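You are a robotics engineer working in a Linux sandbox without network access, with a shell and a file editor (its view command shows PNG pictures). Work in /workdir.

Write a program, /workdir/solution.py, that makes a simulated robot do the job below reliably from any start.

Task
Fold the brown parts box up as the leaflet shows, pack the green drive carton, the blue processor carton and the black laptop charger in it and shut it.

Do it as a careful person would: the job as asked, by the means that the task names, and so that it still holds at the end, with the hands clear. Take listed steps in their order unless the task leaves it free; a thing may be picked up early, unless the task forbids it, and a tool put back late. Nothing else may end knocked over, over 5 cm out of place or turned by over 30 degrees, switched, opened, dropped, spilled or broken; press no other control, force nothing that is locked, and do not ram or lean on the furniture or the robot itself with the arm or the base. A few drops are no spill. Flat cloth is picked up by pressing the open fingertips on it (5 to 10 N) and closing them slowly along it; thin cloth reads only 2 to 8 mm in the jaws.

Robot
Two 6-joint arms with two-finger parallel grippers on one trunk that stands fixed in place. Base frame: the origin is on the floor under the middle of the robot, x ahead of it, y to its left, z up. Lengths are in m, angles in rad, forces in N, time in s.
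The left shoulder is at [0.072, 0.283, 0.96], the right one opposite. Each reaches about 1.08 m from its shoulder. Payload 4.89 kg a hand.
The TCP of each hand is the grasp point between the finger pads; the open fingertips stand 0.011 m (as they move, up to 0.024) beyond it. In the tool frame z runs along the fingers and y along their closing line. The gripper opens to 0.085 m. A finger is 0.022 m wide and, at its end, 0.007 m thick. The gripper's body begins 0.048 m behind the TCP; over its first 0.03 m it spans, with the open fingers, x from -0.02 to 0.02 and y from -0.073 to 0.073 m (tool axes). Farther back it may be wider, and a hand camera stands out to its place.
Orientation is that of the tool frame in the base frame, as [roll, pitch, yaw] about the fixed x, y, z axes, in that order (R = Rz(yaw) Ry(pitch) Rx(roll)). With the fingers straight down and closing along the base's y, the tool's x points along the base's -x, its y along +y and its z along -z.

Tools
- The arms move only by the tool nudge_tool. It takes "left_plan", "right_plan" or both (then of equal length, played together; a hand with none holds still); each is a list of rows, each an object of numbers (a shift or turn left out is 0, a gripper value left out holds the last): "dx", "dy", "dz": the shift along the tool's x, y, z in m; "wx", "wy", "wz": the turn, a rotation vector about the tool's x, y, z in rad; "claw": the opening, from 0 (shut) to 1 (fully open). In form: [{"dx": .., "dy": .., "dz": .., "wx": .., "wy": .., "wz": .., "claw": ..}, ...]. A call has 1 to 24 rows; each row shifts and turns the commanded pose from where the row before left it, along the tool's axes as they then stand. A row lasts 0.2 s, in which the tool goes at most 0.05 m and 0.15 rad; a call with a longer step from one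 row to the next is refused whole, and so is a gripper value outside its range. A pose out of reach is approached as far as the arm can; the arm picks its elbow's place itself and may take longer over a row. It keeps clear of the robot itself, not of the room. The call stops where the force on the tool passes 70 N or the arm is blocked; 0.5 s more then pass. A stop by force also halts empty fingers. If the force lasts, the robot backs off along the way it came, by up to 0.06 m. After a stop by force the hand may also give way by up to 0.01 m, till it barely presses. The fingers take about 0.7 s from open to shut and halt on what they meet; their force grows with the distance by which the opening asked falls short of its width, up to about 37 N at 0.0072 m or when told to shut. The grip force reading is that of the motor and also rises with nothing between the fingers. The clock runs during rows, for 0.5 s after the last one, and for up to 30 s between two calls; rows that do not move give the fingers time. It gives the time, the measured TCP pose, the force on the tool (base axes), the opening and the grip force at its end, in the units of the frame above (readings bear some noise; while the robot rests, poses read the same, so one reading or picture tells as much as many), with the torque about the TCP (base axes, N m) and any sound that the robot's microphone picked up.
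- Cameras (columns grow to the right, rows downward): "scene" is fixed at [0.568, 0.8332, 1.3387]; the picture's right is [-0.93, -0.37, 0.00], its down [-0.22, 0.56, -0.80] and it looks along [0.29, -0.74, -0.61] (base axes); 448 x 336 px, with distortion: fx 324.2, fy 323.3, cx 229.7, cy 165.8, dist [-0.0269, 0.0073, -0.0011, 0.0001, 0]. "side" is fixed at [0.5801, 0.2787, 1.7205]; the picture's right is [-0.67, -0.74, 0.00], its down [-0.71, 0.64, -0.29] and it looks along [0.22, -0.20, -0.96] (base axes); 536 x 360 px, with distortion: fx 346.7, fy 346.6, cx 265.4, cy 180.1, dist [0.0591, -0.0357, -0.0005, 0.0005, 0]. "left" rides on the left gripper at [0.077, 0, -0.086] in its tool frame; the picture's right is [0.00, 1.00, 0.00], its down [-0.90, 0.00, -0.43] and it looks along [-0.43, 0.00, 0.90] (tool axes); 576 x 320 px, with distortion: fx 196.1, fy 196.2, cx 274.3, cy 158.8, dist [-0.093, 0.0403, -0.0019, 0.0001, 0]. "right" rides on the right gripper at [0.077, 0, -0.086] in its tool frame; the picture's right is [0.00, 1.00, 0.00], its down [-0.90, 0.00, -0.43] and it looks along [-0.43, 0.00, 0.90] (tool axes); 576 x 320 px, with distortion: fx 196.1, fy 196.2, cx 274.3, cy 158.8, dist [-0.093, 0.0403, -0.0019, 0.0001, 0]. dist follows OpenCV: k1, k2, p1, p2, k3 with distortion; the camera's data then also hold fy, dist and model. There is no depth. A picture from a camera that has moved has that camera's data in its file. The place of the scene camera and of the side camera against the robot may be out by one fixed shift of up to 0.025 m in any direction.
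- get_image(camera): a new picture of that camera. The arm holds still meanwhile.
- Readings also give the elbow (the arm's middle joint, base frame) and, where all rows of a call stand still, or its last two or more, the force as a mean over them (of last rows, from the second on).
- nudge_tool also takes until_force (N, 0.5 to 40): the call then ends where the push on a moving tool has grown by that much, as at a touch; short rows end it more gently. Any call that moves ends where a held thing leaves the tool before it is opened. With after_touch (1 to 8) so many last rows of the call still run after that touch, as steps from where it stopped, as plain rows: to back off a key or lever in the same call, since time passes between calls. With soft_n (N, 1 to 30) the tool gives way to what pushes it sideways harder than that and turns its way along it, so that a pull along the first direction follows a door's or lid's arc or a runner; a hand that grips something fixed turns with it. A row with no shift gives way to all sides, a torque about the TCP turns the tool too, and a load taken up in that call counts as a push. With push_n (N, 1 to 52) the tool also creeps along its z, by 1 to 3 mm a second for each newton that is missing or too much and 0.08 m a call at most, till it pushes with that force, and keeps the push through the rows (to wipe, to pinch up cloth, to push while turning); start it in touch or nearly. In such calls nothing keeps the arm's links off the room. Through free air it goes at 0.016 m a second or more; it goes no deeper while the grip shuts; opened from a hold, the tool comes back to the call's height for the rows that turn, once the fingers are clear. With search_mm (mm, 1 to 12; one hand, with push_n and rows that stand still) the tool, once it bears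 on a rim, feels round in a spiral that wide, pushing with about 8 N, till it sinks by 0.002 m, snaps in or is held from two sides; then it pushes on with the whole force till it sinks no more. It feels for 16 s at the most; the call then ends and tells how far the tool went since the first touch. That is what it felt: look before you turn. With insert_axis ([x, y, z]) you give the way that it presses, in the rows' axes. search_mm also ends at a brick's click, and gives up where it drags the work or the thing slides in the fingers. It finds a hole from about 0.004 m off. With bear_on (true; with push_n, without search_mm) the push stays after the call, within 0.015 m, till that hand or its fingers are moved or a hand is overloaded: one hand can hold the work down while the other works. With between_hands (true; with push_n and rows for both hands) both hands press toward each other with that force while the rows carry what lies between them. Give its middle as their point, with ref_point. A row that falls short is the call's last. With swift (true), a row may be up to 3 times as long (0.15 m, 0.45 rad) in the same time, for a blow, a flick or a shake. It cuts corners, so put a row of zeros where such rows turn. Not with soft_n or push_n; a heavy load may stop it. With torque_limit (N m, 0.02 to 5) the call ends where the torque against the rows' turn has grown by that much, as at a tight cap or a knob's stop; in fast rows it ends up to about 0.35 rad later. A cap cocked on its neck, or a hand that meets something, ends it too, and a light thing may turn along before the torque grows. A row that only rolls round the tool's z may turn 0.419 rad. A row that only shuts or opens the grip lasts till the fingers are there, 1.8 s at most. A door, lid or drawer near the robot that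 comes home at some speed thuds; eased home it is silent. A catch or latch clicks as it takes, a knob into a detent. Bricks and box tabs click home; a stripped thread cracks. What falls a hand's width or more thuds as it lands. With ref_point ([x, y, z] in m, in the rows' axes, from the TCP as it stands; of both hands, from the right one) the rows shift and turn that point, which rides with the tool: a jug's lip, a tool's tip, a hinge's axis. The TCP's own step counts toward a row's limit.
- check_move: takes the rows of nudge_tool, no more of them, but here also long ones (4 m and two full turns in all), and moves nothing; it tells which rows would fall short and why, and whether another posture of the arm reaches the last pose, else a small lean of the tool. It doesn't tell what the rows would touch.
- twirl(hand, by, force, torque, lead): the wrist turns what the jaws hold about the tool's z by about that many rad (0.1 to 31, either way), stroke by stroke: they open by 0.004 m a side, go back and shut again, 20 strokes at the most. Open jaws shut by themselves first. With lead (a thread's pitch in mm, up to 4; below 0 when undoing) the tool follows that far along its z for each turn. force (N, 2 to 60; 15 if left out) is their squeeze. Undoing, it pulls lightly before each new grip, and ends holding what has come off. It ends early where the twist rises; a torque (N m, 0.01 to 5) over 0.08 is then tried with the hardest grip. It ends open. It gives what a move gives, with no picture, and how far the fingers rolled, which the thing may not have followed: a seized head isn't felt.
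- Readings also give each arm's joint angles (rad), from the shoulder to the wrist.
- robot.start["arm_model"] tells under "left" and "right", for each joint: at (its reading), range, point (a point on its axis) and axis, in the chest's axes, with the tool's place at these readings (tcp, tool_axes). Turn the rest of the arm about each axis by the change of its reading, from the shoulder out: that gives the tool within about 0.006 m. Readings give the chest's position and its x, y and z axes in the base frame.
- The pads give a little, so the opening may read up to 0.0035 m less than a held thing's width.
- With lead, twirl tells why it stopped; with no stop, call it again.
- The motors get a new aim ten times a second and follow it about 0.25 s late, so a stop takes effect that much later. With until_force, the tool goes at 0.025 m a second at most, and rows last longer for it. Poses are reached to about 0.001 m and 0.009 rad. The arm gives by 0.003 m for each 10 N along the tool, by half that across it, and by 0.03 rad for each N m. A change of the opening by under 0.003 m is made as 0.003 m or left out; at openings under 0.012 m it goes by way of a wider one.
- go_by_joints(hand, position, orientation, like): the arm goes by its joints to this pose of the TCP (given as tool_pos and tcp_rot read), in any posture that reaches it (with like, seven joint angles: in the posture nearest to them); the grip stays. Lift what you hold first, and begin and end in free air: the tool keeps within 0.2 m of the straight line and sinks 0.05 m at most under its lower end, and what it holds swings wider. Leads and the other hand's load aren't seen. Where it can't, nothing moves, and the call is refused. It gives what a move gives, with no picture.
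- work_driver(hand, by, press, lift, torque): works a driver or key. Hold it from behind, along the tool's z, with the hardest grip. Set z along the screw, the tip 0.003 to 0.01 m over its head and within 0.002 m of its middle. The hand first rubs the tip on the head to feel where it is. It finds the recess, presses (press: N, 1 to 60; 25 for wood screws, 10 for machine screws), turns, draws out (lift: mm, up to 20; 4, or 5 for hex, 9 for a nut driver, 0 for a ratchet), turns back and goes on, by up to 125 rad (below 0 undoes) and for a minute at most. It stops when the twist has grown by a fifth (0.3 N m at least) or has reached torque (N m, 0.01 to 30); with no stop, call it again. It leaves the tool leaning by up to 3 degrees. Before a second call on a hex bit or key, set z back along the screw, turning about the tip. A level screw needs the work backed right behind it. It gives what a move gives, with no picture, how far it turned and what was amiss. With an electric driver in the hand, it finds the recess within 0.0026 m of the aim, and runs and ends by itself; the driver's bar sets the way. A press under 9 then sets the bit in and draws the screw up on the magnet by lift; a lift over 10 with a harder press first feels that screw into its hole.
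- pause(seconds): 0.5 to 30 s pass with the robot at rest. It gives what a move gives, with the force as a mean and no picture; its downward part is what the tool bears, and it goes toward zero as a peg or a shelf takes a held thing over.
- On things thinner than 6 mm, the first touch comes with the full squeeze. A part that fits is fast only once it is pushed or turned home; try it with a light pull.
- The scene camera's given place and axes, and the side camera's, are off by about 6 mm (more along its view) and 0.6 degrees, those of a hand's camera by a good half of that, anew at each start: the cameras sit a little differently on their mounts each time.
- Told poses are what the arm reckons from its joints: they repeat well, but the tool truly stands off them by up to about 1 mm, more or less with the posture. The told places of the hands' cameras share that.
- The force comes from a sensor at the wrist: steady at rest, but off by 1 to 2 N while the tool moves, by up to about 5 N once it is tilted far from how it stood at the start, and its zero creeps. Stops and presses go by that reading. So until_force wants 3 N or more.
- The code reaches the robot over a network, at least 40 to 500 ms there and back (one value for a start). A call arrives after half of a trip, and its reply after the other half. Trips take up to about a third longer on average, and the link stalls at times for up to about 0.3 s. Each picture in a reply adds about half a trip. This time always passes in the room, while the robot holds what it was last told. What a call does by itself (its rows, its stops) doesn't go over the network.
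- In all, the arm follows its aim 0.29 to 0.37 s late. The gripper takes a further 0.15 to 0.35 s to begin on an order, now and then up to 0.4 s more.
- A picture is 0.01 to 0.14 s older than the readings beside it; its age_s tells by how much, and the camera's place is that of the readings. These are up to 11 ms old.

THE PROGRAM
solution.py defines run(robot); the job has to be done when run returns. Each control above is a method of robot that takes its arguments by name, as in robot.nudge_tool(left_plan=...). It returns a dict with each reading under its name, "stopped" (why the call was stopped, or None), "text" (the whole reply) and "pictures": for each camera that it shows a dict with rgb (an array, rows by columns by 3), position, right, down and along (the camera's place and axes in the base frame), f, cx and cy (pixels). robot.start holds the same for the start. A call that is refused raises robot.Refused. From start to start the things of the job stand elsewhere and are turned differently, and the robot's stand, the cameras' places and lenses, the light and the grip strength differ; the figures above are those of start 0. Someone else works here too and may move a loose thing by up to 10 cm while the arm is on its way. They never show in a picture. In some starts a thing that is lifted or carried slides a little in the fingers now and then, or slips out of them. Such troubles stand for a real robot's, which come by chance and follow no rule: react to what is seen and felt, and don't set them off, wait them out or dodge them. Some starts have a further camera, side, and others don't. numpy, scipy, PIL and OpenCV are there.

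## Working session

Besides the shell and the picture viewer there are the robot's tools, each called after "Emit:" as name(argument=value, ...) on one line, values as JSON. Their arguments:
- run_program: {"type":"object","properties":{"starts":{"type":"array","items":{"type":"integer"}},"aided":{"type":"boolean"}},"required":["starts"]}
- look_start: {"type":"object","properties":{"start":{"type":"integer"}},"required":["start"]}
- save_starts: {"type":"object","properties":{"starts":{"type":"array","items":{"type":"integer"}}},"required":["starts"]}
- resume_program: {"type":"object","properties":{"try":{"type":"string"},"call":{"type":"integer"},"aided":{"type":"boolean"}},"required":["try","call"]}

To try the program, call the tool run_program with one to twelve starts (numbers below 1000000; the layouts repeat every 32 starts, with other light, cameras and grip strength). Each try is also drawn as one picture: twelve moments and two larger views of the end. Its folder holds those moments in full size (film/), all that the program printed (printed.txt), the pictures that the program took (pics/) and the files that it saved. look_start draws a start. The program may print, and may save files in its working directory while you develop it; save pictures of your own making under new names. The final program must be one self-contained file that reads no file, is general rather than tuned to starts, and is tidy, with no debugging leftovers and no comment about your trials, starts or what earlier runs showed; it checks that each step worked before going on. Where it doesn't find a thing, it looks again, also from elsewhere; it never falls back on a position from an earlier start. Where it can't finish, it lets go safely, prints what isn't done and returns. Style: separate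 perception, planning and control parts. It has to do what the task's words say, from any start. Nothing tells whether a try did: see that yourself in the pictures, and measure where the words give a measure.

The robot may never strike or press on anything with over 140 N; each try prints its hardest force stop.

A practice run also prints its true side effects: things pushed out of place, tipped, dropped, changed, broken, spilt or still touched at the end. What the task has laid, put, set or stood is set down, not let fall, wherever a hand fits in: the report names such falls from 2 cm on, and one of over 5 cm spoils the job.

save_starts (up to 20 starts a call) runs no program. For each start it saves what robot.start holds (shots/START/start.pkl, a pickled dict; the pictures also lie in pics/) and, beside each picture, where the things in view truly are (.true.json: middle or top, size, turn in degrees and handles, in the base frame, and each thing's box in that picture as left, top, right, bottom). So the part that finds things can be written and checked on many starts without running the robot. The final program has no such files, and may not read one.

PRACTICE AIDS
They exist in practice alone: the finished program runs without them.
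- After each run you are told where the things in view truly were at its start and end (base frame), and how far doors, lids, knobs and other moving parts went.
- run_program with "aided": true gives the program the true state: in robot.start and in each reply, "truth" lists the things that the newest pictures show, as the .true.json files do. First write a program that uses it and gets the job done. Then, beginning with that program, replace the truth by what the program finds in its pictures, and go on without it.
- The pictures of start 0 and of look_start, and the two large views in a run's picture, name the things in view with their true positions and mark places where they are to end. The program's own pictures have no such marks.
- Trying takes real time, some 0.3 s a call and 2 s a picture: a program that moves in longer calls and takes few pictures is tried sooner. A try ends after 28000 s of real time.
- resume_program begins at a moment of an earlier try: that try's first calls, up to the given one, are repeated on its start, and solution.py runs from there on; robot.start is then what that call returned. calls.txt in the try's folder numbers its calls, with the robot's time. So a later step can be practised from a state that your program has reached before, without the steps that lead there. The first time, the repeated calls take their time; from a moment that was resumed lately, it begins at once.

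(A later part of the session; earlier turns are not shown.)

```bash
cd /workdir && ls dev dev/src runs | head -100 && wc -l dev/src/* && cat dev/build.py dev/spy.py
```

```text
dev:
build.py
cols.py
e.py
last
lay.py
off.py
rect.py
show.py
spy.py
src
t_survey.py
t_survey2.py
xlib.py

dev/src:
1_shapes.py
2_perception.py
3_planning.py
4_control.py
5_job.py

runs:
003_start0
004_start0
005_start0
006_start0
007_start0
008_start0
009_start9
010_start9
011_start9
012_start9
013_start9
014_start9
015_start9
016_start9
017_start9
018_start9
019_start9
020_start9
021_start9
022_start9
023_start9
024_start9
025_start9
026_start9
027_start13
027_start5
027_start9
028_start13
028_start9
029_start9
  176 dev/src/1_shapes.py
  371 dev/src/2_perception.py
  356 dev/src/3_planning.py
  164 dev/src/4_control.py
  484 dev/src/5_job.py
 1551 total
"""build.py final | build.py UNTIL [RUN K] [lenient] [tries=N]"""
import sys,glob,json
src=''.join(open(f).read() for f in sorted(glob.glob('/workdir/dev/src/*.py')))
a=sys.argv[1:]
if a[0]!='final':
    len_='lenient' in a; tr=[x for x in a if x.startswith('tries=')]; a=[x for x in a if x!='lenient' and x not in tr]; res=None
    if len(a)>1:
        d=glob.glob('/workdir/runs/%s*'%a[1])[0]; res=json.load(open(d+'/states.json'))[a[2]]; print('resume',d.split('/')[-1],'call',res['n'])
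    src+=open('/workdir/dev/spy.py').read()+'UNTIL=%s; LENIENT=%s; RESUME=%r\n'%(a[0],len_,res)+('TRIES=%s\n'%tr[0][6:] if tr else '')
compile(src,'s','exec'); open('/workdir/solution.py','w').write(src)


# ======== DEV ONLY ========
import sys, json, time, traceback
ABBR={'left side':'Ls','right side':'Rs','left front ear':'Lfe','right front ear':'Rfe','left back ear':'Lbe','right back ear':'Rbe','front wall':'fw','wall top':'wt','inner wall':'iw','back wall':'bw','lid':'lid','lid flap':'flap','left lid wing':'Lw','right lid wing':'Rw'}
def LOG(*a):
    with open('log.txt','a') as o: print(*a,file=o)
def V(v,n=1): return '['+' '.join('%.*f'%(n,a) for a in v)+']'
class Spy:
    def __init__(s,robot,n0=0):
        s.robot=robot; s.start=robot.start; s.Refused=robot.Refused; s.n=n0; s.T={}; s.last={}; s.job=None; s.see(robot.start); s.clock=0
    def see(s,r):
        s.now={t['name'].replace('brown parts box ',''):t for t in r.get('truth',[])}; s.T.update(s.now)
    def where(s):
        f=sys._getframe(2)
        while f and not (f.f_locals.get('self') is s.job and s.job is not None): f=f.f_back
        return '%s:%d'%(f.f_code.co_name,f.f_lineno-JOB0) if f else ''
    def ch(s,k,v,tol):
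        v=np.array(v,float)
        if k in s.last and np.all(np.abs(v-s.last[k])<tol): return False
        s.last[k]=v; return True
    def __getattr__(s,name):
        def call(**kw):
            r=getattr(s.robot,name)(**kw); s.n+=1; s.see(r); out=[]
            B=s.job.box or Frame(0,0,740.,0)
            if 'left_tool_pos' in r:
                s.clock=r['clock']
                for h in SIDES:
                    g=r[h+'_finger_gap']*1e3; R=Rotation.from_euler('xyz',r[h+'_tcp_rot']).as_matrix()
                    tip=B.local(1000*np.array(r[h+'_tool_pos'])+R[:,2]*tip_reach(min(max(g,0),85))); F=(np.array(r[h+'_contact_force'])-s.job.hands.zero[h])@B.turn
                    if s.ch(h,list(tip)+list(F/2)+[g],1.5 if h+'_plan' in kw else 4): out.append(h[0].upper()+V(tip)+(V(F) if np.linalg.norm(F)>1.2 else '')+('g%.1f'%g if g>.5 else '')+('/%.0fN'%r[h+'_finger_force'] if g>.5 and r[h+'_finger_force']>3 else ''))
            out+=['%s=%.0f'%(v,s.now[k]['now']) for k,v in ABBR.items() if k in s.now and s.ch(k,[s.now[k]['now']],1.5)]
            b=s.now.get('brown parts box')
            if b is not None:
                v=list(B.local(np.array(b['centre'])*1000))+[wrap(b['yaw']-B.yaw),b['tilt']]
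                if s.ch('box',v,1.3): out.append('box'+V(v,0))
            for t in THINGS:
                b=s.now.get(t.name)
                if b is not None and s.ch(t.name,list(np.array(b['centre'])*1000)+[b['yaw'],b['tilt']],3): out.append(t.colour+V(list(B.local(np.array(b['centre'])*1000))+[wrap(b['yaw']-B.yaw),b['tilt']],0))
            extra=[l[:150] for l in r['text'].split('\n') if not l.startswith(('left_','right_','chest','left joints','right joints','clock','taken','hardest press','stops so far','left mean','right mean'))] if name!='get_image' else [kw['camera']+' pic']
            if out or (extra and name!='get_image') or name=='pause': LOG('#%d %s'%(s.n,s.where()),' '.join(out),' '.join(extra).replace('the force on the tool changed by as much as was asked; the commanded pose now l','touch ')[:90])
            return r
        return call
JOB0=Job.__init__.__code__.co_firstlineno
def state_of(job):
    return dict(bench=list(job.bench or []),box=list(job.box or []),bends=dict(job.bends),mounts={k:list(v) for k,v in job.hands.mounts.items()},pp=list(job.packing_place) if job.packing_place is not None else None,packed={t.colour:list(f) for t,f in job.things.items()},bearing=job.hands.bearing,zero={k:list(v) for k,v in job.hands.zero.items()})
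def restore(job,st):
    job.bench=Frame(*st['bench']); job.box=Frame(*st['box']); job.bends=st['bends']; job.bends.update({k:v for k,v in {'top':80,'inner':99}.items() if st['k']>10}); job.bends.update({k:88 for k in job.bends if 'ear' in k}); job.packing_place=np.array(st['pp'])
    for k,v in st['mounts'].items(): job.hands.mounts[k][:]=v
    job.things={t:Frame(*st['packed'][t.colour]) for t in THINGS if t.colour in st['packed']}
    job.hands.bearing={k:tuple(v) for k,v in st['bearing'].items()}; job.hands.zero={k:np.array(v) for k,v in st['zero'].items()}
_looks=looks_bent; _fit=fit_box; _cal=calibrate; _look=Hands.look
def looks_bent(views,frame,bends,name):
    A=list(range(0,181,15)); sc=bend_scores(views,frame,bends,name,[bends[name]]+A); ok=_looks(views,frame,bends,name)
    LOG('   looks',name,'%.0f'%bends[name],'OK' if ok else 'NO',V(sc[1:]-sc[0],0)); return ok or LENIENT
def fit_box(views,frame,bends,loose=()):
    t=time.process_time(); f=_fit(views,frame,bends,loose); b=SPY.T.get('brown parts box')
    LOG('   fit moved',V(frame.place_of(f.frame)),'true',V(f.frame.place_of(Frame(b['centre'][0]*1e3,b['centre'][1]*1e3,740,b['yaw']))) if b else '','sup %.2f/%d'%support(f),' '.join('%s=%.0f'%(''.join(w[0] for w in k.split()) if ' ' in k else k,v) for k,v in f.bends.items()),'%.1fs'%(time.process_time()-t))
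    FITS.append(dict(n=SPY.n,views=[v.n for v in views],frame=list(frame),bends=dict(bends),mounts=[list(v.mount) for v in views],truth={k:(t.get('now'),t.get('centre'),t.get('yaw')) for k,t in SPY.T.items()}))
    json.dump(FITS,open('fits.json','w'))
    return f
def calibrate(groups,mounts):
    t=time.process_time(); fr=_cal(groups,mounts); b=SPY.T.get('brown parts box')
    LOG('   calib',*[V(list(m[:3])+list(np.degrees(m[3:])),2) for m in mounts.values()],'true',V(fr[-1].place_of(Frame(b['centre'][0]*1e3,b['centre'][1]*1e3,740,b['yaw']))) if b else '','%.1fs'%(time.process_time()-t)); return fr
def look(self,side):
    v=_look(self,side); v.n=SPY.n; LOOKS[SPY.n]=dict(side=side,tcp=list(self.pose(side)[0]),turn=self.pose(side)[1].tolist(),gap=self.gap(side),mount=list(v.mount)); json.dump(LOOKS,open('looks.json','w')); return v
Hands.look=look
_find=find_thing; _fitt=fit_thing; QS=[]
def fit_thing(*a):
    r=_fitt(*a); QS.append(r[0]); return r
def find_thing(views,thing,area,xs,ys):
    QS.clear(); t=time.process_time(); f=_find(views,thing,area,xs,ys); b=SPY.T.get(thing.name); e=''
    if f and b: e=f.place_of(Frame(b['centre'][0]*1e3,b['centre'][1]*1e3,740,b['yaw'])); e[2]=wrap(e[2],thing.period); e=V(e)
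    LOG('   find',thing.colour,'q',V(QS,2),e if f else 'NONE'); return f
find_thing=find_thing
FITS=[]; LOOKS={}
_print=print
def print(*a,**k):
    _print(*a,**k)
    if not k: LOG('!!',*a)
def run(robot):
    global SPY
    SPY=spy=Spy(robot,RESUME['n'] if RESUME else 0); job=spy.job=Job(spy); steps=job.steps(); states={}
    if RESUME: restore(job,RESUME)
    for k,(title,step) in enumerate(steps):
        if k<(RESUME['k'] if RESUME else 0): continue
        states[k]=dict(state_of(job),n=spy.n,k=k); json.dump(states,open('states.json','w'))
        if k>=UNTIL: break
        LOG('== %d %s (t=%.0f) bench %s box %s'%(k,title,spy.clock,V(job.bench or []),V(job.box or [])))
        try: job.attempt(step)
        except (Setback,robot.Refused) as e:
            print('STOPPED at',k,title,':',e); job.let_go(); return
        except Exception:
            LOG(traceback.format_exc()); raise
    LOG('== end t=%.0f'%spy.clock,' '.join('%s=%.0f'%(v,spy.T[k]['now']) for k,v in ABBR.items() if k in spy.T))
```

```bash
cd /workdir && cat dev/src/1_shapes.py dev/src/2*.py
```

```text
"""Fold the parts box, pack the two cartons and the charger in it and shut it.

The file has five parts: shapes, perception, planning, control and the job.
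Lengths are in mm, angles in degrees and forces in N, except at the robot's interface.

The box's frame lies on the bench under the middle of its floor, with y toward the lid.
The bench's frame lies at its near right corner, with x away from the robot.
"""
import itertools
import re
from collections import namedtuple
from contextlib import suppress
from functools import partial

import cv2
import numpy as np
from scipy.optimize import least_squares
from scipy.spatial.transform import Rotation

# ======================================================================================
# Shapes
# ======================================================================================

X, Y, UP = np.eye(3)


class Setback(Exception):
    """A step did not work out."""


def about(axis, angle):
    return Rotation.from_rotvec(np.radians(angle) * np.asarray(axis, float)).as_matrix()


def wrap(angle, period=360.0):
    return (angle + period / 2) % period - period / 2


def spoke(out, angle):
    """The level direction `out`, raised by `angle`."""
    return np.cos(np.radians(angle)) * out + np.sin(np.radians(angle)) * UP


def rectangle(x0, x1, y0, y1):
    return [(x0, y0), (x1, y0), (x1, y1), (x0, y1)]


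def along_outline(corners, spacing):
    """Evenly spread points (z = 0) on a polygon's edges, and the edges' directions there."""
    corners = np.c_[np.array(corners, float), np.zeros(len(corners))]
    points, directions = [], []
    for start, end in zip(corners, np.roll(corners, -1, axis=0)):
        length = np.linalg.norm(end - start)
        count = int(np.ceil(length / spacing))
        points.append(start + np.outer((np.arange(count) + 0.5) / count, end - start))
        directions.append(np.tile((end - start) / length, (count, 1)))
    return np.vstack(points), np.vstack(directions)


def tip_reach(gap):
    """How far the fingertips stand beyond the TCP: they swing back as they open."""
    return np.sqrt(57.5 ** 2 - (gap / 2 - 5.6) ** 2) - 33.5


class Frame(namedtuple('Frame', 'x y z yaw')):
    """A level frame, given in the robot's base frame."""

    @property
    def origin(self):
        return np.array(self[:3])

    @property
    def turn(self):
        return about(UP, self.yaw)

    def world(self, points):
        return np.asarray(points, float) @ self.turn.T + self.origin

    def local(self, points):
        return (np.asarray(points, float) - self.origin) @ self.turn

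    def child(self, x, y, yaw=0.0, z=0.0):
        """The frame that lies at this place in this frame."""
        return Frame(*self.world([x, y, z]), self.yaw + yaw)

    def place_of(self, other):
        """x, y and yaw of another frame in this one."""
        return np.append(self.local(other.origin)[:2], wrap(other.yaw - self.yaw))


BASE = Frame(0.0, 0.0, 0.0, 0.0)

# The blank. Hinges lie in the middle of the card's thickness.
CARD = 3.0
HALF_WIDTH, HALF_DEPTH, WALL = 91.5, 76.5, 51.0
EAR_HINGE, WALL_TOP, LID, LID_HALF_WIDTH, TUCK = 73.1, 7.0, 143.0, 87.0, 42.0
LID_HINGE = HALF_DEPTH + WALL
FLAP_HINGE = LID_HINGE + LID
NEAR, FAR = -1, 1

Panel = namedtuple('Panel', 'parent hinge out corners')


def make_panels():
    def across(parent, hinge, end, half_width, end_half_width):
        corners = [(-half_width, hinge), (half_width, hinge), (end_half_width, end), (-end_half_width, end)]
        return Panel(parent, hinge * Y, np.sign(hinge) * Y, corners)

    roll = LID_HINGE + WALL_TOP
    panels = {
        'floor': Panel(None, None, None, rectangle(-HALF_WIDTH, HALF_WIDTH, -HALF_DEPTH, HALF_DEPTH)),
        'front': across('floor', -HALF_DEPTH, -LID_HINGE, HALF_WIDTH, HALF_WIDTH),
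        'top': across('front', -LID_HINGE, -roll, 88.5, 88.5),
        'inner': across('top', -roll, -184.0, 88.5, 86.0),
        'back': across('floor', HALF_DEPTH, LID_HINGE, HALF_WIDTH, HALF_WIDTH),
        'lid': across('back', LID_HINGE, FLAP_HINGE, LID_HALF_WIDTH, LID_HALF_WIDTH),
        'flap': across('lid', FLAP_HINGE, FLAP_HINGE + TUCK, 82.0, 71.0),
    }
    wing = [(87, 133), (100, 140), (115, 157), (129, 181), (129, 248), (87, 264)]
    for name, side in (('near', NEAR), ('far', FAR)):
        def mirrored(corners):
            return [(side * x, y) for x, y in corners]

        wall = rectangle(HALF_WIDTH, HALF_WIDTH + WALL, -EAR_HINGE, EAR_HINGE)
        panels[name + ' side'] = Panel('floor', side * HALF_WIDTH * X, side * X, mirrored(wall))
        panels[name + ' wing'] = Panel('lid', side * LID_HALF_WIDTH * X, side * X, mirrored(wing))
        panels[name + ' tab'] = Panel('inner', -184.0 * Y, -Y, mirrored(rectangle(33, 67, -187, -184)))
        for place, end, tip in (('front', -1, 133.0), ('back', 1, 131.0)):
            ear = [(94.5, EAR_HINGE), (141, EAR_HINGE), (141, tip - 20), (131, tip), (94.5, tip)]
            panels[f'{name} {place} ear'] = Panel(name + ' side', end * EAR_HINGE * Y, end * Y,
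                                                  mirrored([(x, end * y) for x, y in ear]))
    return panels


PANELS = make_panels()
BLANK_MIDDLE = 63.0


def folded(name, bends, points):
    """Where points of a panel of the flat blank are once the hinges are bent by `bends`."""
    while PANELS[name].parent:
        panel = PANELS[name]
        if bends.get(name):
            pivot = panel.hinge + CARD / 2 * UP
            points = (points - pivot) @ about(np.cross(panel.out, UP), bends[name]).T + pivot
        name = panel.parent
    return points


def slab(corners, height):
    """The corners of a polygon that is drawn up to a height."""
    return np.array([(x, y, z) for z in (0.0, height) for x, y in corners], float)


class Thing(namedtuple('Thing', 'name colour length width height grip squeeze grip_height berth')):
    """A thing to pack. It is gripped over its `grip` side, which then lies along the box's x."""

    @property
    def corners(self):
        return rectangle(-self.length / 2, self.length / 2, -self.width / 2, self.width / 2)

    @property
    def period(self):
        """The least turn that leaves its shape as it was."""
        return 90.0 if self.length == self.width else 180.0

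    @property
    def packed_yaw(self):
        return 90.0 if self.grip == self.width else 0.0


THINGS = (
    Thing('green drive carton', 'green', 100.0, 40.0, 18.0, 40.0, 2.5, 6.0, (-42.0, 2.0)),
    Thing('blue processor carton', 'blue', 55.0, 55.0, 20.0, 55.0, 2.5, 7.0, (30.0, 30.0)),
    Thing('black laptop charger', 'black', 72.0, 44.0, 26.0, 72.0, 6.0, 11.0, (28.0, -28.0)),
)


# ======================================================================================
# Perception
# ======================================================================================

BENCH_HEIGHT = 740.0        # first guess; the height is then felt with the fingertips
CELL = 4.0                  # of the plan view
CARD_BLUE_TO_RED = 0.66     # of card, against the bench's white
MOUNT_SPREAD = np.array([3.0] * 3 + [np.radians(0.4)] * 3)

# Edge points of the box that were found in a view: the panel and flat place of each,
# where it was seen, the edge's normal in the picture and how much it counts.
Marks = namedtuple('Marks', 'view panel flat seen normal weight')
BoxFit = namedtuple('BoxFit', 'frame bends marks')


def sample(image, pixels):
    pixels = np.asarray(pixels, np.float32)
    flat = pixels.reshape(-1, pixels.shape[-2], 2)
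    values = cv2.remap(image, flat, None, cv2.INTER_LINEAR, borderMode=cv2.BORDER_CONSTANT)
    return values.reshape(pixels.shape[:-1] + image.shape[2:])


def draw_hulls(shape, point_sets, scale=1.0):
    """A mask of the convex hulls of sets of pixels."""
    mask = np.zeros((int(shape[0] * scale), int(shape[1] * scale)), np.uint8)
    for pixels in point_sets:
        pixels = np.clip((pixels + 0.5) * scale - 0.5, -8000, 8000)
        cv2.fillConvexPoly(mask, cv2.convexHull(np.int32(np.round(pixels * 16))), 1, shift=4)
    return mask


def disc(radius):
    return cv2.getStructuringElement(cv2.MORPH_ELLIPSE, (2 * radius + 1, 2 * radius + 1))


class View:
    """A hand camera's picture. `mount` is how far that camera sits off its told place."""

    def __init__(self, picture, mount, tcp, turn, gap):
        self.picture, self.mount = picture, mount
        self.place = 1000 * np.array(picture['position'])
        self.axes = np.array([picture['right'], picture['down'], picture['along']], float)
        rgb = np.asarray(picture['rgb'], np.float32) + 4
        self.shape = rgb.shape[:2]
        self.free = 1 - np.float32(cv2.dilate(self.hand_mask(tcp, turn, gap), disc(4)))
        self.free[:2] = self.free[-2:] = self.free[:, :2] = self.free[:, -2:] = 0
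        self.rgb = rgb / self.bench_white(rgb)
        self.uncard = self.rgb[..., 2] - CARD_BLUE_TO_RED * self.rgb[..., 0]
        red, green, blue = np.moveaxis(np.log(cv2.GaussianBlur(self.rgb, (0, 0), 0.7)), -1, 0)
        bright, warm, leafy = (red + green + blue) / 3, red - blue, green - (red + blue) / 2
        self.colours = {
            'bench': (bright > -0.36) & (warm > -0.13) & (warm < 0.2) & (abs(leafy) < 0.07),
            'card': (warm > 0.27) & (bright > -1.3) & (leafy < 0.16),
            'green': (leafy > 0.13 + np.maximum(warm, 0) / 2) & (bright > -1.9),
            'blue': (warm < -0.27) & (leafy < 0.13),
            'black': (bright < -1.05) & (warm > -0.27) & (leafy < 0.25),
        }

    def hand_mask(self, tcp, turn, gap):
        half, end = gap / 2, tip_reach(gap)
        parts = [itertools.product((-38, 38), (-26, 26), (-90, -58))]
        for side in (-1, 1):
            tip = [*itertools.product((-11, 11), side * (half + np.array([0, 7])), (end,))]
            joint = [*itertools.product((-14, 14), side * (half + np.array([0, 24])), (end - 40,))]
            inner = [*itertools.product((-19, 19), side * (half + np.array([0, 12])), (end - 48,))]
            knuckle = [*itertools.product((-20, 20), side * np.array([5, 74]), (-66,))]
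            parts += [tip + joint, joint + inner + knuckle]
        return draw_hulls(self.shape, [self.project(tcp + np.array(list(part)) @ turn.T) for part in parts])

    def bench_white(self, rgb):
        """The colour of the bench top: that of the brightest wide patch at the bench's height."""
        x, y = np.meshgrid(np.arange(540.0, 980.0, 6), np.arange(-360.0, 700.0, 6))
        pixels = self.project(np.dstack([x, y, np.full_like(x, BENCH_HEIGHT)]))
        colours = sample(cv2.blur(rgb, (5, 5)), pixels)[sample(self.free, pixels) > 0.99]
        if len(colours) < 100:
            colours = rgb.reshape(-1, 3)
        return np.median(colours[colours[:, 2] >= np.percentile(colours[:, 2], 88)], axis=0)

    def project(self, points, mount=None):
        mount = self.mount if mount is None else mount
        local = (points - self.place) @ self.axes.T - mount[:3]
        local = local @ Rotation.from_rotvec(mount[3:]).as_matrix()
        depth = np.maximum(local[..., 2], 1.0)
        x, y = np.clip(local[..., 0] / depth, -3, 3), np.clip(local[..., 1] / depth, -3, 3)
        lens = self.picture
        k1, k2, p1, p2, k3 = lens.get('dist', (0.0,) * 5)
        r2 = x * x + y * y
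        radial = 1 + r2 * (k1 + r2 * (k2 + r2 * k3))
        u = x * radial + 2 * p1 * x * y + p2 * (r2 + 2 * x * x)
        v = y * radial + 2 * p2 * x * y + p1 * (r2 + 2 * y * y)
        return np.stack([lens['f'] * u + lens['cx'], lens.get('fy', lens['f']) * v + lens['cy']], -1)

    def shows(self, colour, points):
        """For each point: 1 where it has this colour, -1 where it has not, 0 where it isn't in view."""
        pixels = self.project(points)
        return (2 * sample(np.float32(self.colours[colour]), pixels) - 1) * (sample(self.free, pixels) > 0.99)

    def normals(self, points, directions):
        """The pixels of points on edges, and the edges' normals in the picture."""
        pixels = self.project(points)
        along = self.project(points + directions) - pixels
        along /= np.maximum(np.linalg.norm(along, axis=1, keepdims=True), 1e-9)
        return pixels, along[:, ::-1] * [1, -1]

    def find_steps(self, signal, pixels, normals, reach):
        """Searches along each normal for where `signal` steps up.

        Gives the pixel, the step's height (0 where there is none) and the level below it.
        """
        spans = np.arange(-reach - 3, reach + 3.1, 0.5)
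        lines = pixels[:, None] + spans[:, None] * normals[:, None]
        aside = normals[:, None, ::-1] * [1, -1]
        profile = np.mean([sample(signal, lines + k * aside) for k in (-1.5, 0, 1.5)], axis=0)
        windows = np.lib.stride_tricks.sliding_window_view(profile, 13, axis=1)
        free = np.lib.stride_tricks.sliding_window_view(sample(self.free, lines), 13, axis=1).min(2) > 0.99
        slope = (windows[..., 7:10].mean(2) - windows[..., 3:6].mean(2)) * free
        rows, best = np.arange(len(pixels)), np.argmax(slope * (1 - 0.4 * abs(spans[6:-6]) / reach), axis=1)
        window = windows[rows, best]
        low, high = window[:, :3].mean(1), window[:, -3:].mean(1)
        height = np.where(free[rows, best], np.maximum(high - low, 0), 0)
        share = np.clip((window[:, 2:-2] - low[:, None]) / np.maximum(height, 1e-3)[:, None], 0, 1)
        offset = spans[6:-6][best] + 0.5 * (4.5 - share.sum(1))
        return pixels + offset[:, None] * normals, height, low


def plan_grid(frame, x_span, y_span, z=0.0):
    x, y = np.meshgrid(np.arange(*x_span, CELL), np.arange(*y_span, CELL), indexing='ij')
    return frame.world(np.dstack([x, y, np.full_like(x, z)]))


def match_shape(evidence, polygons, yaws):
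    """The best match of a flat shape in a plan view: share of the full score, row, column, yaw."""
    half = int(max(np.linalg.norm(corners, axis=1).max() for corners in polygons) / CELL) + 5
    padded = np.pad(np.float32(evidence), half)
    best = (-np.inf, 0, 0, 0.0)
    for yaw in yaws:
        turned = [(np.array(corners) @ about(UP, yaw)[:2, :2].T)[:, ::-1] / CELL + half for corners in polygons]
        shape = draw_hulls((2 * half + 1,) * 2, turned)
        kernel = 2 * np.float32(shape) - cv2.dilate(shape, disc(3))
        score = cv2.matchTemplate(padded, kernel, cv2.TM_CCORR) / abs(kernel).sum()
        row, column = np.unravel_index(np.argmax(score), score.shape)
        best = max(best, (score[row, column], row, column, yaw))
    return best


def find_bench(views, height):
    """The frame of the bench's near right corner."""
    def first_rise(grid, axis):
        blue = np.concatenate([np.where(view.shows('card', grid) < -0.9, sample(view.rgb[..., 2], view.project(grid)), 0)
                               for view in views], axis=1 - axis)
        lines = [line[line > 0] for line in np.moveaxis(blue, axis, 0)]
        profile = [np.percentile(line, 70) if len(line) > 12 else np.nan for line in lines]
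        windows = np.lib.stride_tricks.sliding_window_view(profile, 8)
        rise = np.nan_to_num((windows[:, 5:].mean(1) - windows[:, :3].mean(1)) * (windows[:, 5:].mean(1) > 0.7))
        if rise.max() < 0.12:
            raise Setback("the bench's edges aren't in view")
        return np.take(grid, np.argmax(rise) + 4, axis)[0, axis] - CELL / 2

    level = Frame(0.0, 0.0, height, 0.0)
    near = first_rise(plan_grid(level, (440, 760), (-150, 600)), 0)
    right = first_rise(plan_grid(level, (near + 8, near + 160), (-480, 20)), 1)
    return fit_bench(views, Frame(near, right, height, 0.0))


def fit_bench(views, bench):
    near = np.outer(np.arange(20.0, 800.0, 8), Y)
    right = np.outer(np.arange(20.0, 320.0, 8), X)
    edge = np.vstack([near, right])
    inward = np.vstack([np.tile(X, (len(near), 1)), np.tile(Y, (len(right), 1))])
    for reach in (8, 3):
        found = []
        for view in views:
            points = bench.world(edge)
            pixels, normals = view.normals(points, np.cross(inward, UP) @ bench.turn.T)
            normals *= np.sign(np.sum((view.project(bench.world(edge + inward)) - pixels) * normals, 1))[:, None]
            seen, height, low = view.find_steps(view.rgb[..., 2], pixels, normals, reach)
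            from_above = (bench.local(view.place) - edge) * inward @ np.ones(3) > 0
            keep = (height > 0.12) & (low + height > 0.65)
            found.append((view, edge[keep], seen[keep], normals[keep], np.where(from_above, 1.0, 0.3)[keep]))

        def misfit(step):
            return np.concatenate([weight * np.sum((view.project(bench.child(*step).world(points)) - seen) * normals, 1)
                                   for view, points, seen, normals, weight in found] + [step / 100])

        bench = bench.child(*least_squares(misfit, np.zeros(3), loss='cauchy', f_scale=0.5).x)
    return bench


def find_blank(views, bench):
    """The flat blank, wherever it lies on the bench."""
    grid = plan_grid(bench, (-120, 520), (-40, 900), CARD)
    evidence = np.clip(sum(view.shows('card', grid) for view in views), -1, 1) * (bench.local(grid)[..., 0] > 0)
    polygons = [np.array(panel.corners) - [0, BLANK_MIDDLE] for panel in PANELS.values()]
    score, row, column, yaw = match_shape(evidence, polygons, np.arange(0.0, 360.0, 3))
    if score < 0.45:
        raise Setback("the flat box isn't in view")
    middle = Frame(*grid[row, column, :2], bench.z, bench.yaw + yaw)
    return fit_box(views, middle.child(0, -BLANK_MIDDLE), {})


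def box_hulls(view, frame, bends, names=PANELS):
    return [view.project(frame.world(folded(name, bends, slab(PANELS[name].corners, CARD)))) for name in names]


def mark_outline(view, frame, bends, reach):
    """Finds the box's outline in a view, near where it is expected."""
    names, flats, points, directions, hulls = [], [], [], [], []
    for name, panel in PANELS.items():
        edge, along = along_outline(panel.corners, 5.0)
        flat, along = np.vstack([edge, edge + CARD * UP]), np.vstack([along, along])
        placed = frame.world(folded(name, bends, flat))
        names += [name] * len(flat)
        flats.append(flat)
        points.append(placed)
        directions.append(frame.world(folded(name, bends, flat + along)) - placed)
        hulls.append(view.project(placed))
    hulls = [np.vstack(pair) for pair in zip(hulls, box_hulls(view, frame, bends))]
    pixels, normals = view.normals(np.vstack(points), np.vstack(directions))
    mask = np.float32(draw_hulls(view.shape, hulls, 4))

    def covered(offset):
        return sample(mask, (pixels + offset * normals + 0.5) * 4 - 0.5) > 0.5

    normals *= np.where(covered(0.5), -1, 1)[:, None]
    outer = covered(-0.5) & covered(-2.5) & ~covered(0.5) & ~covered(2) & ~covered(4)
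    outer &= sample(view.free, pixels) > 0.99
    if not outer.any():
        return Marks(view, np.array([], str), np.zeros((0, 3)), np.zeros((0, 2)), np.zeros((0, 2)), np.zeros(0))
    seen, height, low = view.find_steps(view.uncard, pixels[outer], normals[outer], reach)
    weight = np.where((height > 0.06) & (low < 0.09), np.minimum(height / 0.25, 1), 0)
    return Marks(view, np.array(names)[outer], np.vstack(flats)[outer], seen, normals[outer], weight)


def mark_errors(marks, frame, bends, mount=None):
    """By how many pixels the box, so placed and bent, misses each mark."""
    points = marks.flat.copy()
    for name in set(marks.panel):
        points[marks.panel == name] = folded(name, bends, marks.flat[marks.panel == name])
    return np.sum((marks.view.project(frame.world(points), mount) - marks.seen) * marks.normal, 1)


def fit_box(views, frame, bends, loose=()):
    """Fits the box's place, and the bends of the `loose` hinges, to its outline in the views."""
    for reach in (10, 6, 3, 2):
        marks = [mark_outline(view, frame, bends, reach) for view in views]

        def state(step):
            return frame.child(*step[:3]), {**bends, **{name: bends[name] + by for name, by in zip(loose, step[3:])}}

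        def misfit(step):
            return np.concatenate([each.weight * mark_errors(each, *state(step)) for each in marks] + [step / 30])

        frame, bends = state(least_squares(misfit, np.zeros(3 + len(loose)), loss='cauchy', f_scale=reach / 4,
                                           max_nfev=15).x)
    return BoxFit(frame, bends, marks)


def support(fit, names=PANELS):
    """The share of these panels' outline that is seen where the fit has it, and the number of points tried."""
    hits = np.concatenate([((each.weight > 0) & (abs(mark_errors(each, fit.frame, fit.bends)) < 1.3))
                           [np.isin(each.panel, list(names))] for each in fit.marks])
    return (hits.mean() if len(hits) else 0.0), len(hits)


def bend_scores(views, frame, bends, name, angles):
    """For each angle of this hinge: by how many pixels the box's shape then covers more card than anything else."""
    evidence = [(2 * np.float32(view.colours['card']) - 1) * view.free for view in views]
    return np.array([sum(np.sum(draw_hulls(view.shape, box_hulls(view, frame, {**bends, name: angle})) * signs)
                         for view, signs in zip(views, evidence)) for angle in angles])


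def looks_bent(views, frame, bends, name):
    """Whether the hinge's bend explains the views about as well as any other would."""
    scores = bend_scores(views, frame, bends, name, [bends[name], *range(0, 181, 15)])
    return scores[0] > scores.max() - 150


def calibrate(groups, mounts):
    """Corrects the cameras' `mounts` from groups of views, each of the flat blank at rest in one place."""
    sides = list(mounts)
    frames = [frame for frame, _ in groups]
    for reach in (6, 3, 2):
        marks = [[mark_outline(view, frame, {}, reach) for view in views] for frame, (_, views) in zip(frames, groups)]

        def state(values):
            trial = {id(mounts[side]): values[6 * i:6 * i + 6] * MOUNT_SPREAD for i, side in enumerate(sides)}
            steps = values[6 * len(sides):].reshape(-1, 3)
            return trial, [frame.child(*step) for frame, step in zip(frames, steps)]

        def misfit(values):
            trial, placed = state(values)
            return np.concatenate([each.weight * mark_errors(each, frame, {}, trial[id(each.view.mount)])
                                   for frame, group in zip(placed, marks) for each in group]
                                  + [values[:6 * len(sides)] / 2])

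        start = np.concatenate([mounts[side] / MOUNT_SPREAD for side in sides] + [np.zeros(3 * len(frames))])
        trial, frames = state(least_squares(misfit, start, loss='soft_l1', f_scale=0.4, max_nfev=25).x)
        for mount in mounts.values():
            mount[:] = trial[id(mount)]
    return frames


def find_thing(views, thing, area, x_span, y_span):
    """The frame of a thing that stands in this part of `area`, or None."""
    grid = plan_grid(area, x_span, y_span, thing.height * 0.75)
    yaws = np.arange(0.0, thing.period, 10)
    found = []
    for view in views:
        mask = cv2.morphologyEx(np.uint8(view.colours[thing.colour]), cv2.MORPH_CLOSE, disc(4))
        evidence = (2 * np.float32(mask) - 1) * view.free
        score, row, column, yaw = match_shape(sample(evidence, view.project(grid)), [thing.corners], yaws)
        if score > 0.25:
            found.append(fit_thing(view, thing, evidence, Frame(*grid[row, column, :2], area.z, area.yaw + yaw)))
    quality, frame = max(found, default=(0.0, None))
    return frame if quality > 0.6 else None


def fit_thing(view, thing, evidence, frame):
    """Moves a block until its outline covers the most evidence. Gives the fit's quality and the frame."""
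    block = slab(thing.corners, thing.height)
    pixels = view.project(frame.world(block))
    corner = np.floor(pixels.min(0)) - 16
    width, height = np.int32(np.minimum(np.ptp(pixels, axis=0), 300) + 32)
    patch = np.dstack(np.meshgrid((np.arange(3 * width) - 1) / 3, (np.arange(3 * height) - 1) / 3)) + corner
    patch, free = sample(evidence, patch), sample(view.free, patch)

    def cover(trial):
        return draw_hulls((height, width), [view.project(trial.world(block)) - corner], 3)

    for step in (4.0, 2.0, 1.0, 0.5):
        for _ in range(8):
            moves = [np.zeros(3)] + [sign * step * axis for axis in np.eye(3) for sign in (-1, 1)]
            best = int(np.argmax([np.sum(patch * cover(frame.child(*move))) for move in moves]))
            if best == 0:
                break
            frame = frame.child(*moves[best])
    inside = cover(frame)
    rim = cv2.dilate(inside, disc(12)) - inside
    filled = np.sum(patch * inside) / max(np.sum(free * inside), 0.7 * inside.sum(), 1)
    return filled - np.sum(np.maximum(patch, 0) * rim) / max(rim.sum(), 1), frame


class Clearance:
    """How far places on the bench are from whatever stands there, other than the blank."""

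    X_SPAN, Y_SPAN = (-320, 520), (-120, 1000)

    def __init__(self, views, bench, blank, things):
        grid = plan_grid(bench, self.X_SPAN, self.Y_SPAN)
        places = bench.local(grid)
        free = np.any([view.shows('bench', grid) > 0.5 for view in views], axis=0) & (places[..., 1] > 0)
        free |= places[..., 0] < 2 * CELL
        free |= cv2.dilate(self.footprint(bench, blank, [panel.corners for panel in PANELS.values()]), disc(2)) > 0
        taken = cv2.morphologyEx(np.uint8(~free), cv2.MORPH_OPEN, disc(2))
        for thing, frame in things.items():
            taken |= self.footprint(bench, frame, [thing.corners])
        self.distance = CELL * (cv2.distanceTransform(1 - taken, cv2.DIST_L2, 5)
                                - cv2.distanceTransform(taken, cv2.DIST_L2, 5))

    def pixels(self, places):
        return (places[..., 1::-1] - [self.Y_SPAN[0], self.X_SPAN[0]]) / CELL

    def footprint(self, bench, frame, polygons):
        shape = (np.ptp(self.X_SPAN) / CELL, np.ptp(self.Y_SPAN) / CELL)
        return draw_hulls(shape, [self.pixels(bench.local(frame.world(slab(corners, 0)))) for corners in polygons])

    def at(self, places):
        """The clearance at places in the bench's frame; below 0 inside an obstacle."""
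        return sample(self.distance, self.pixels(places))
```

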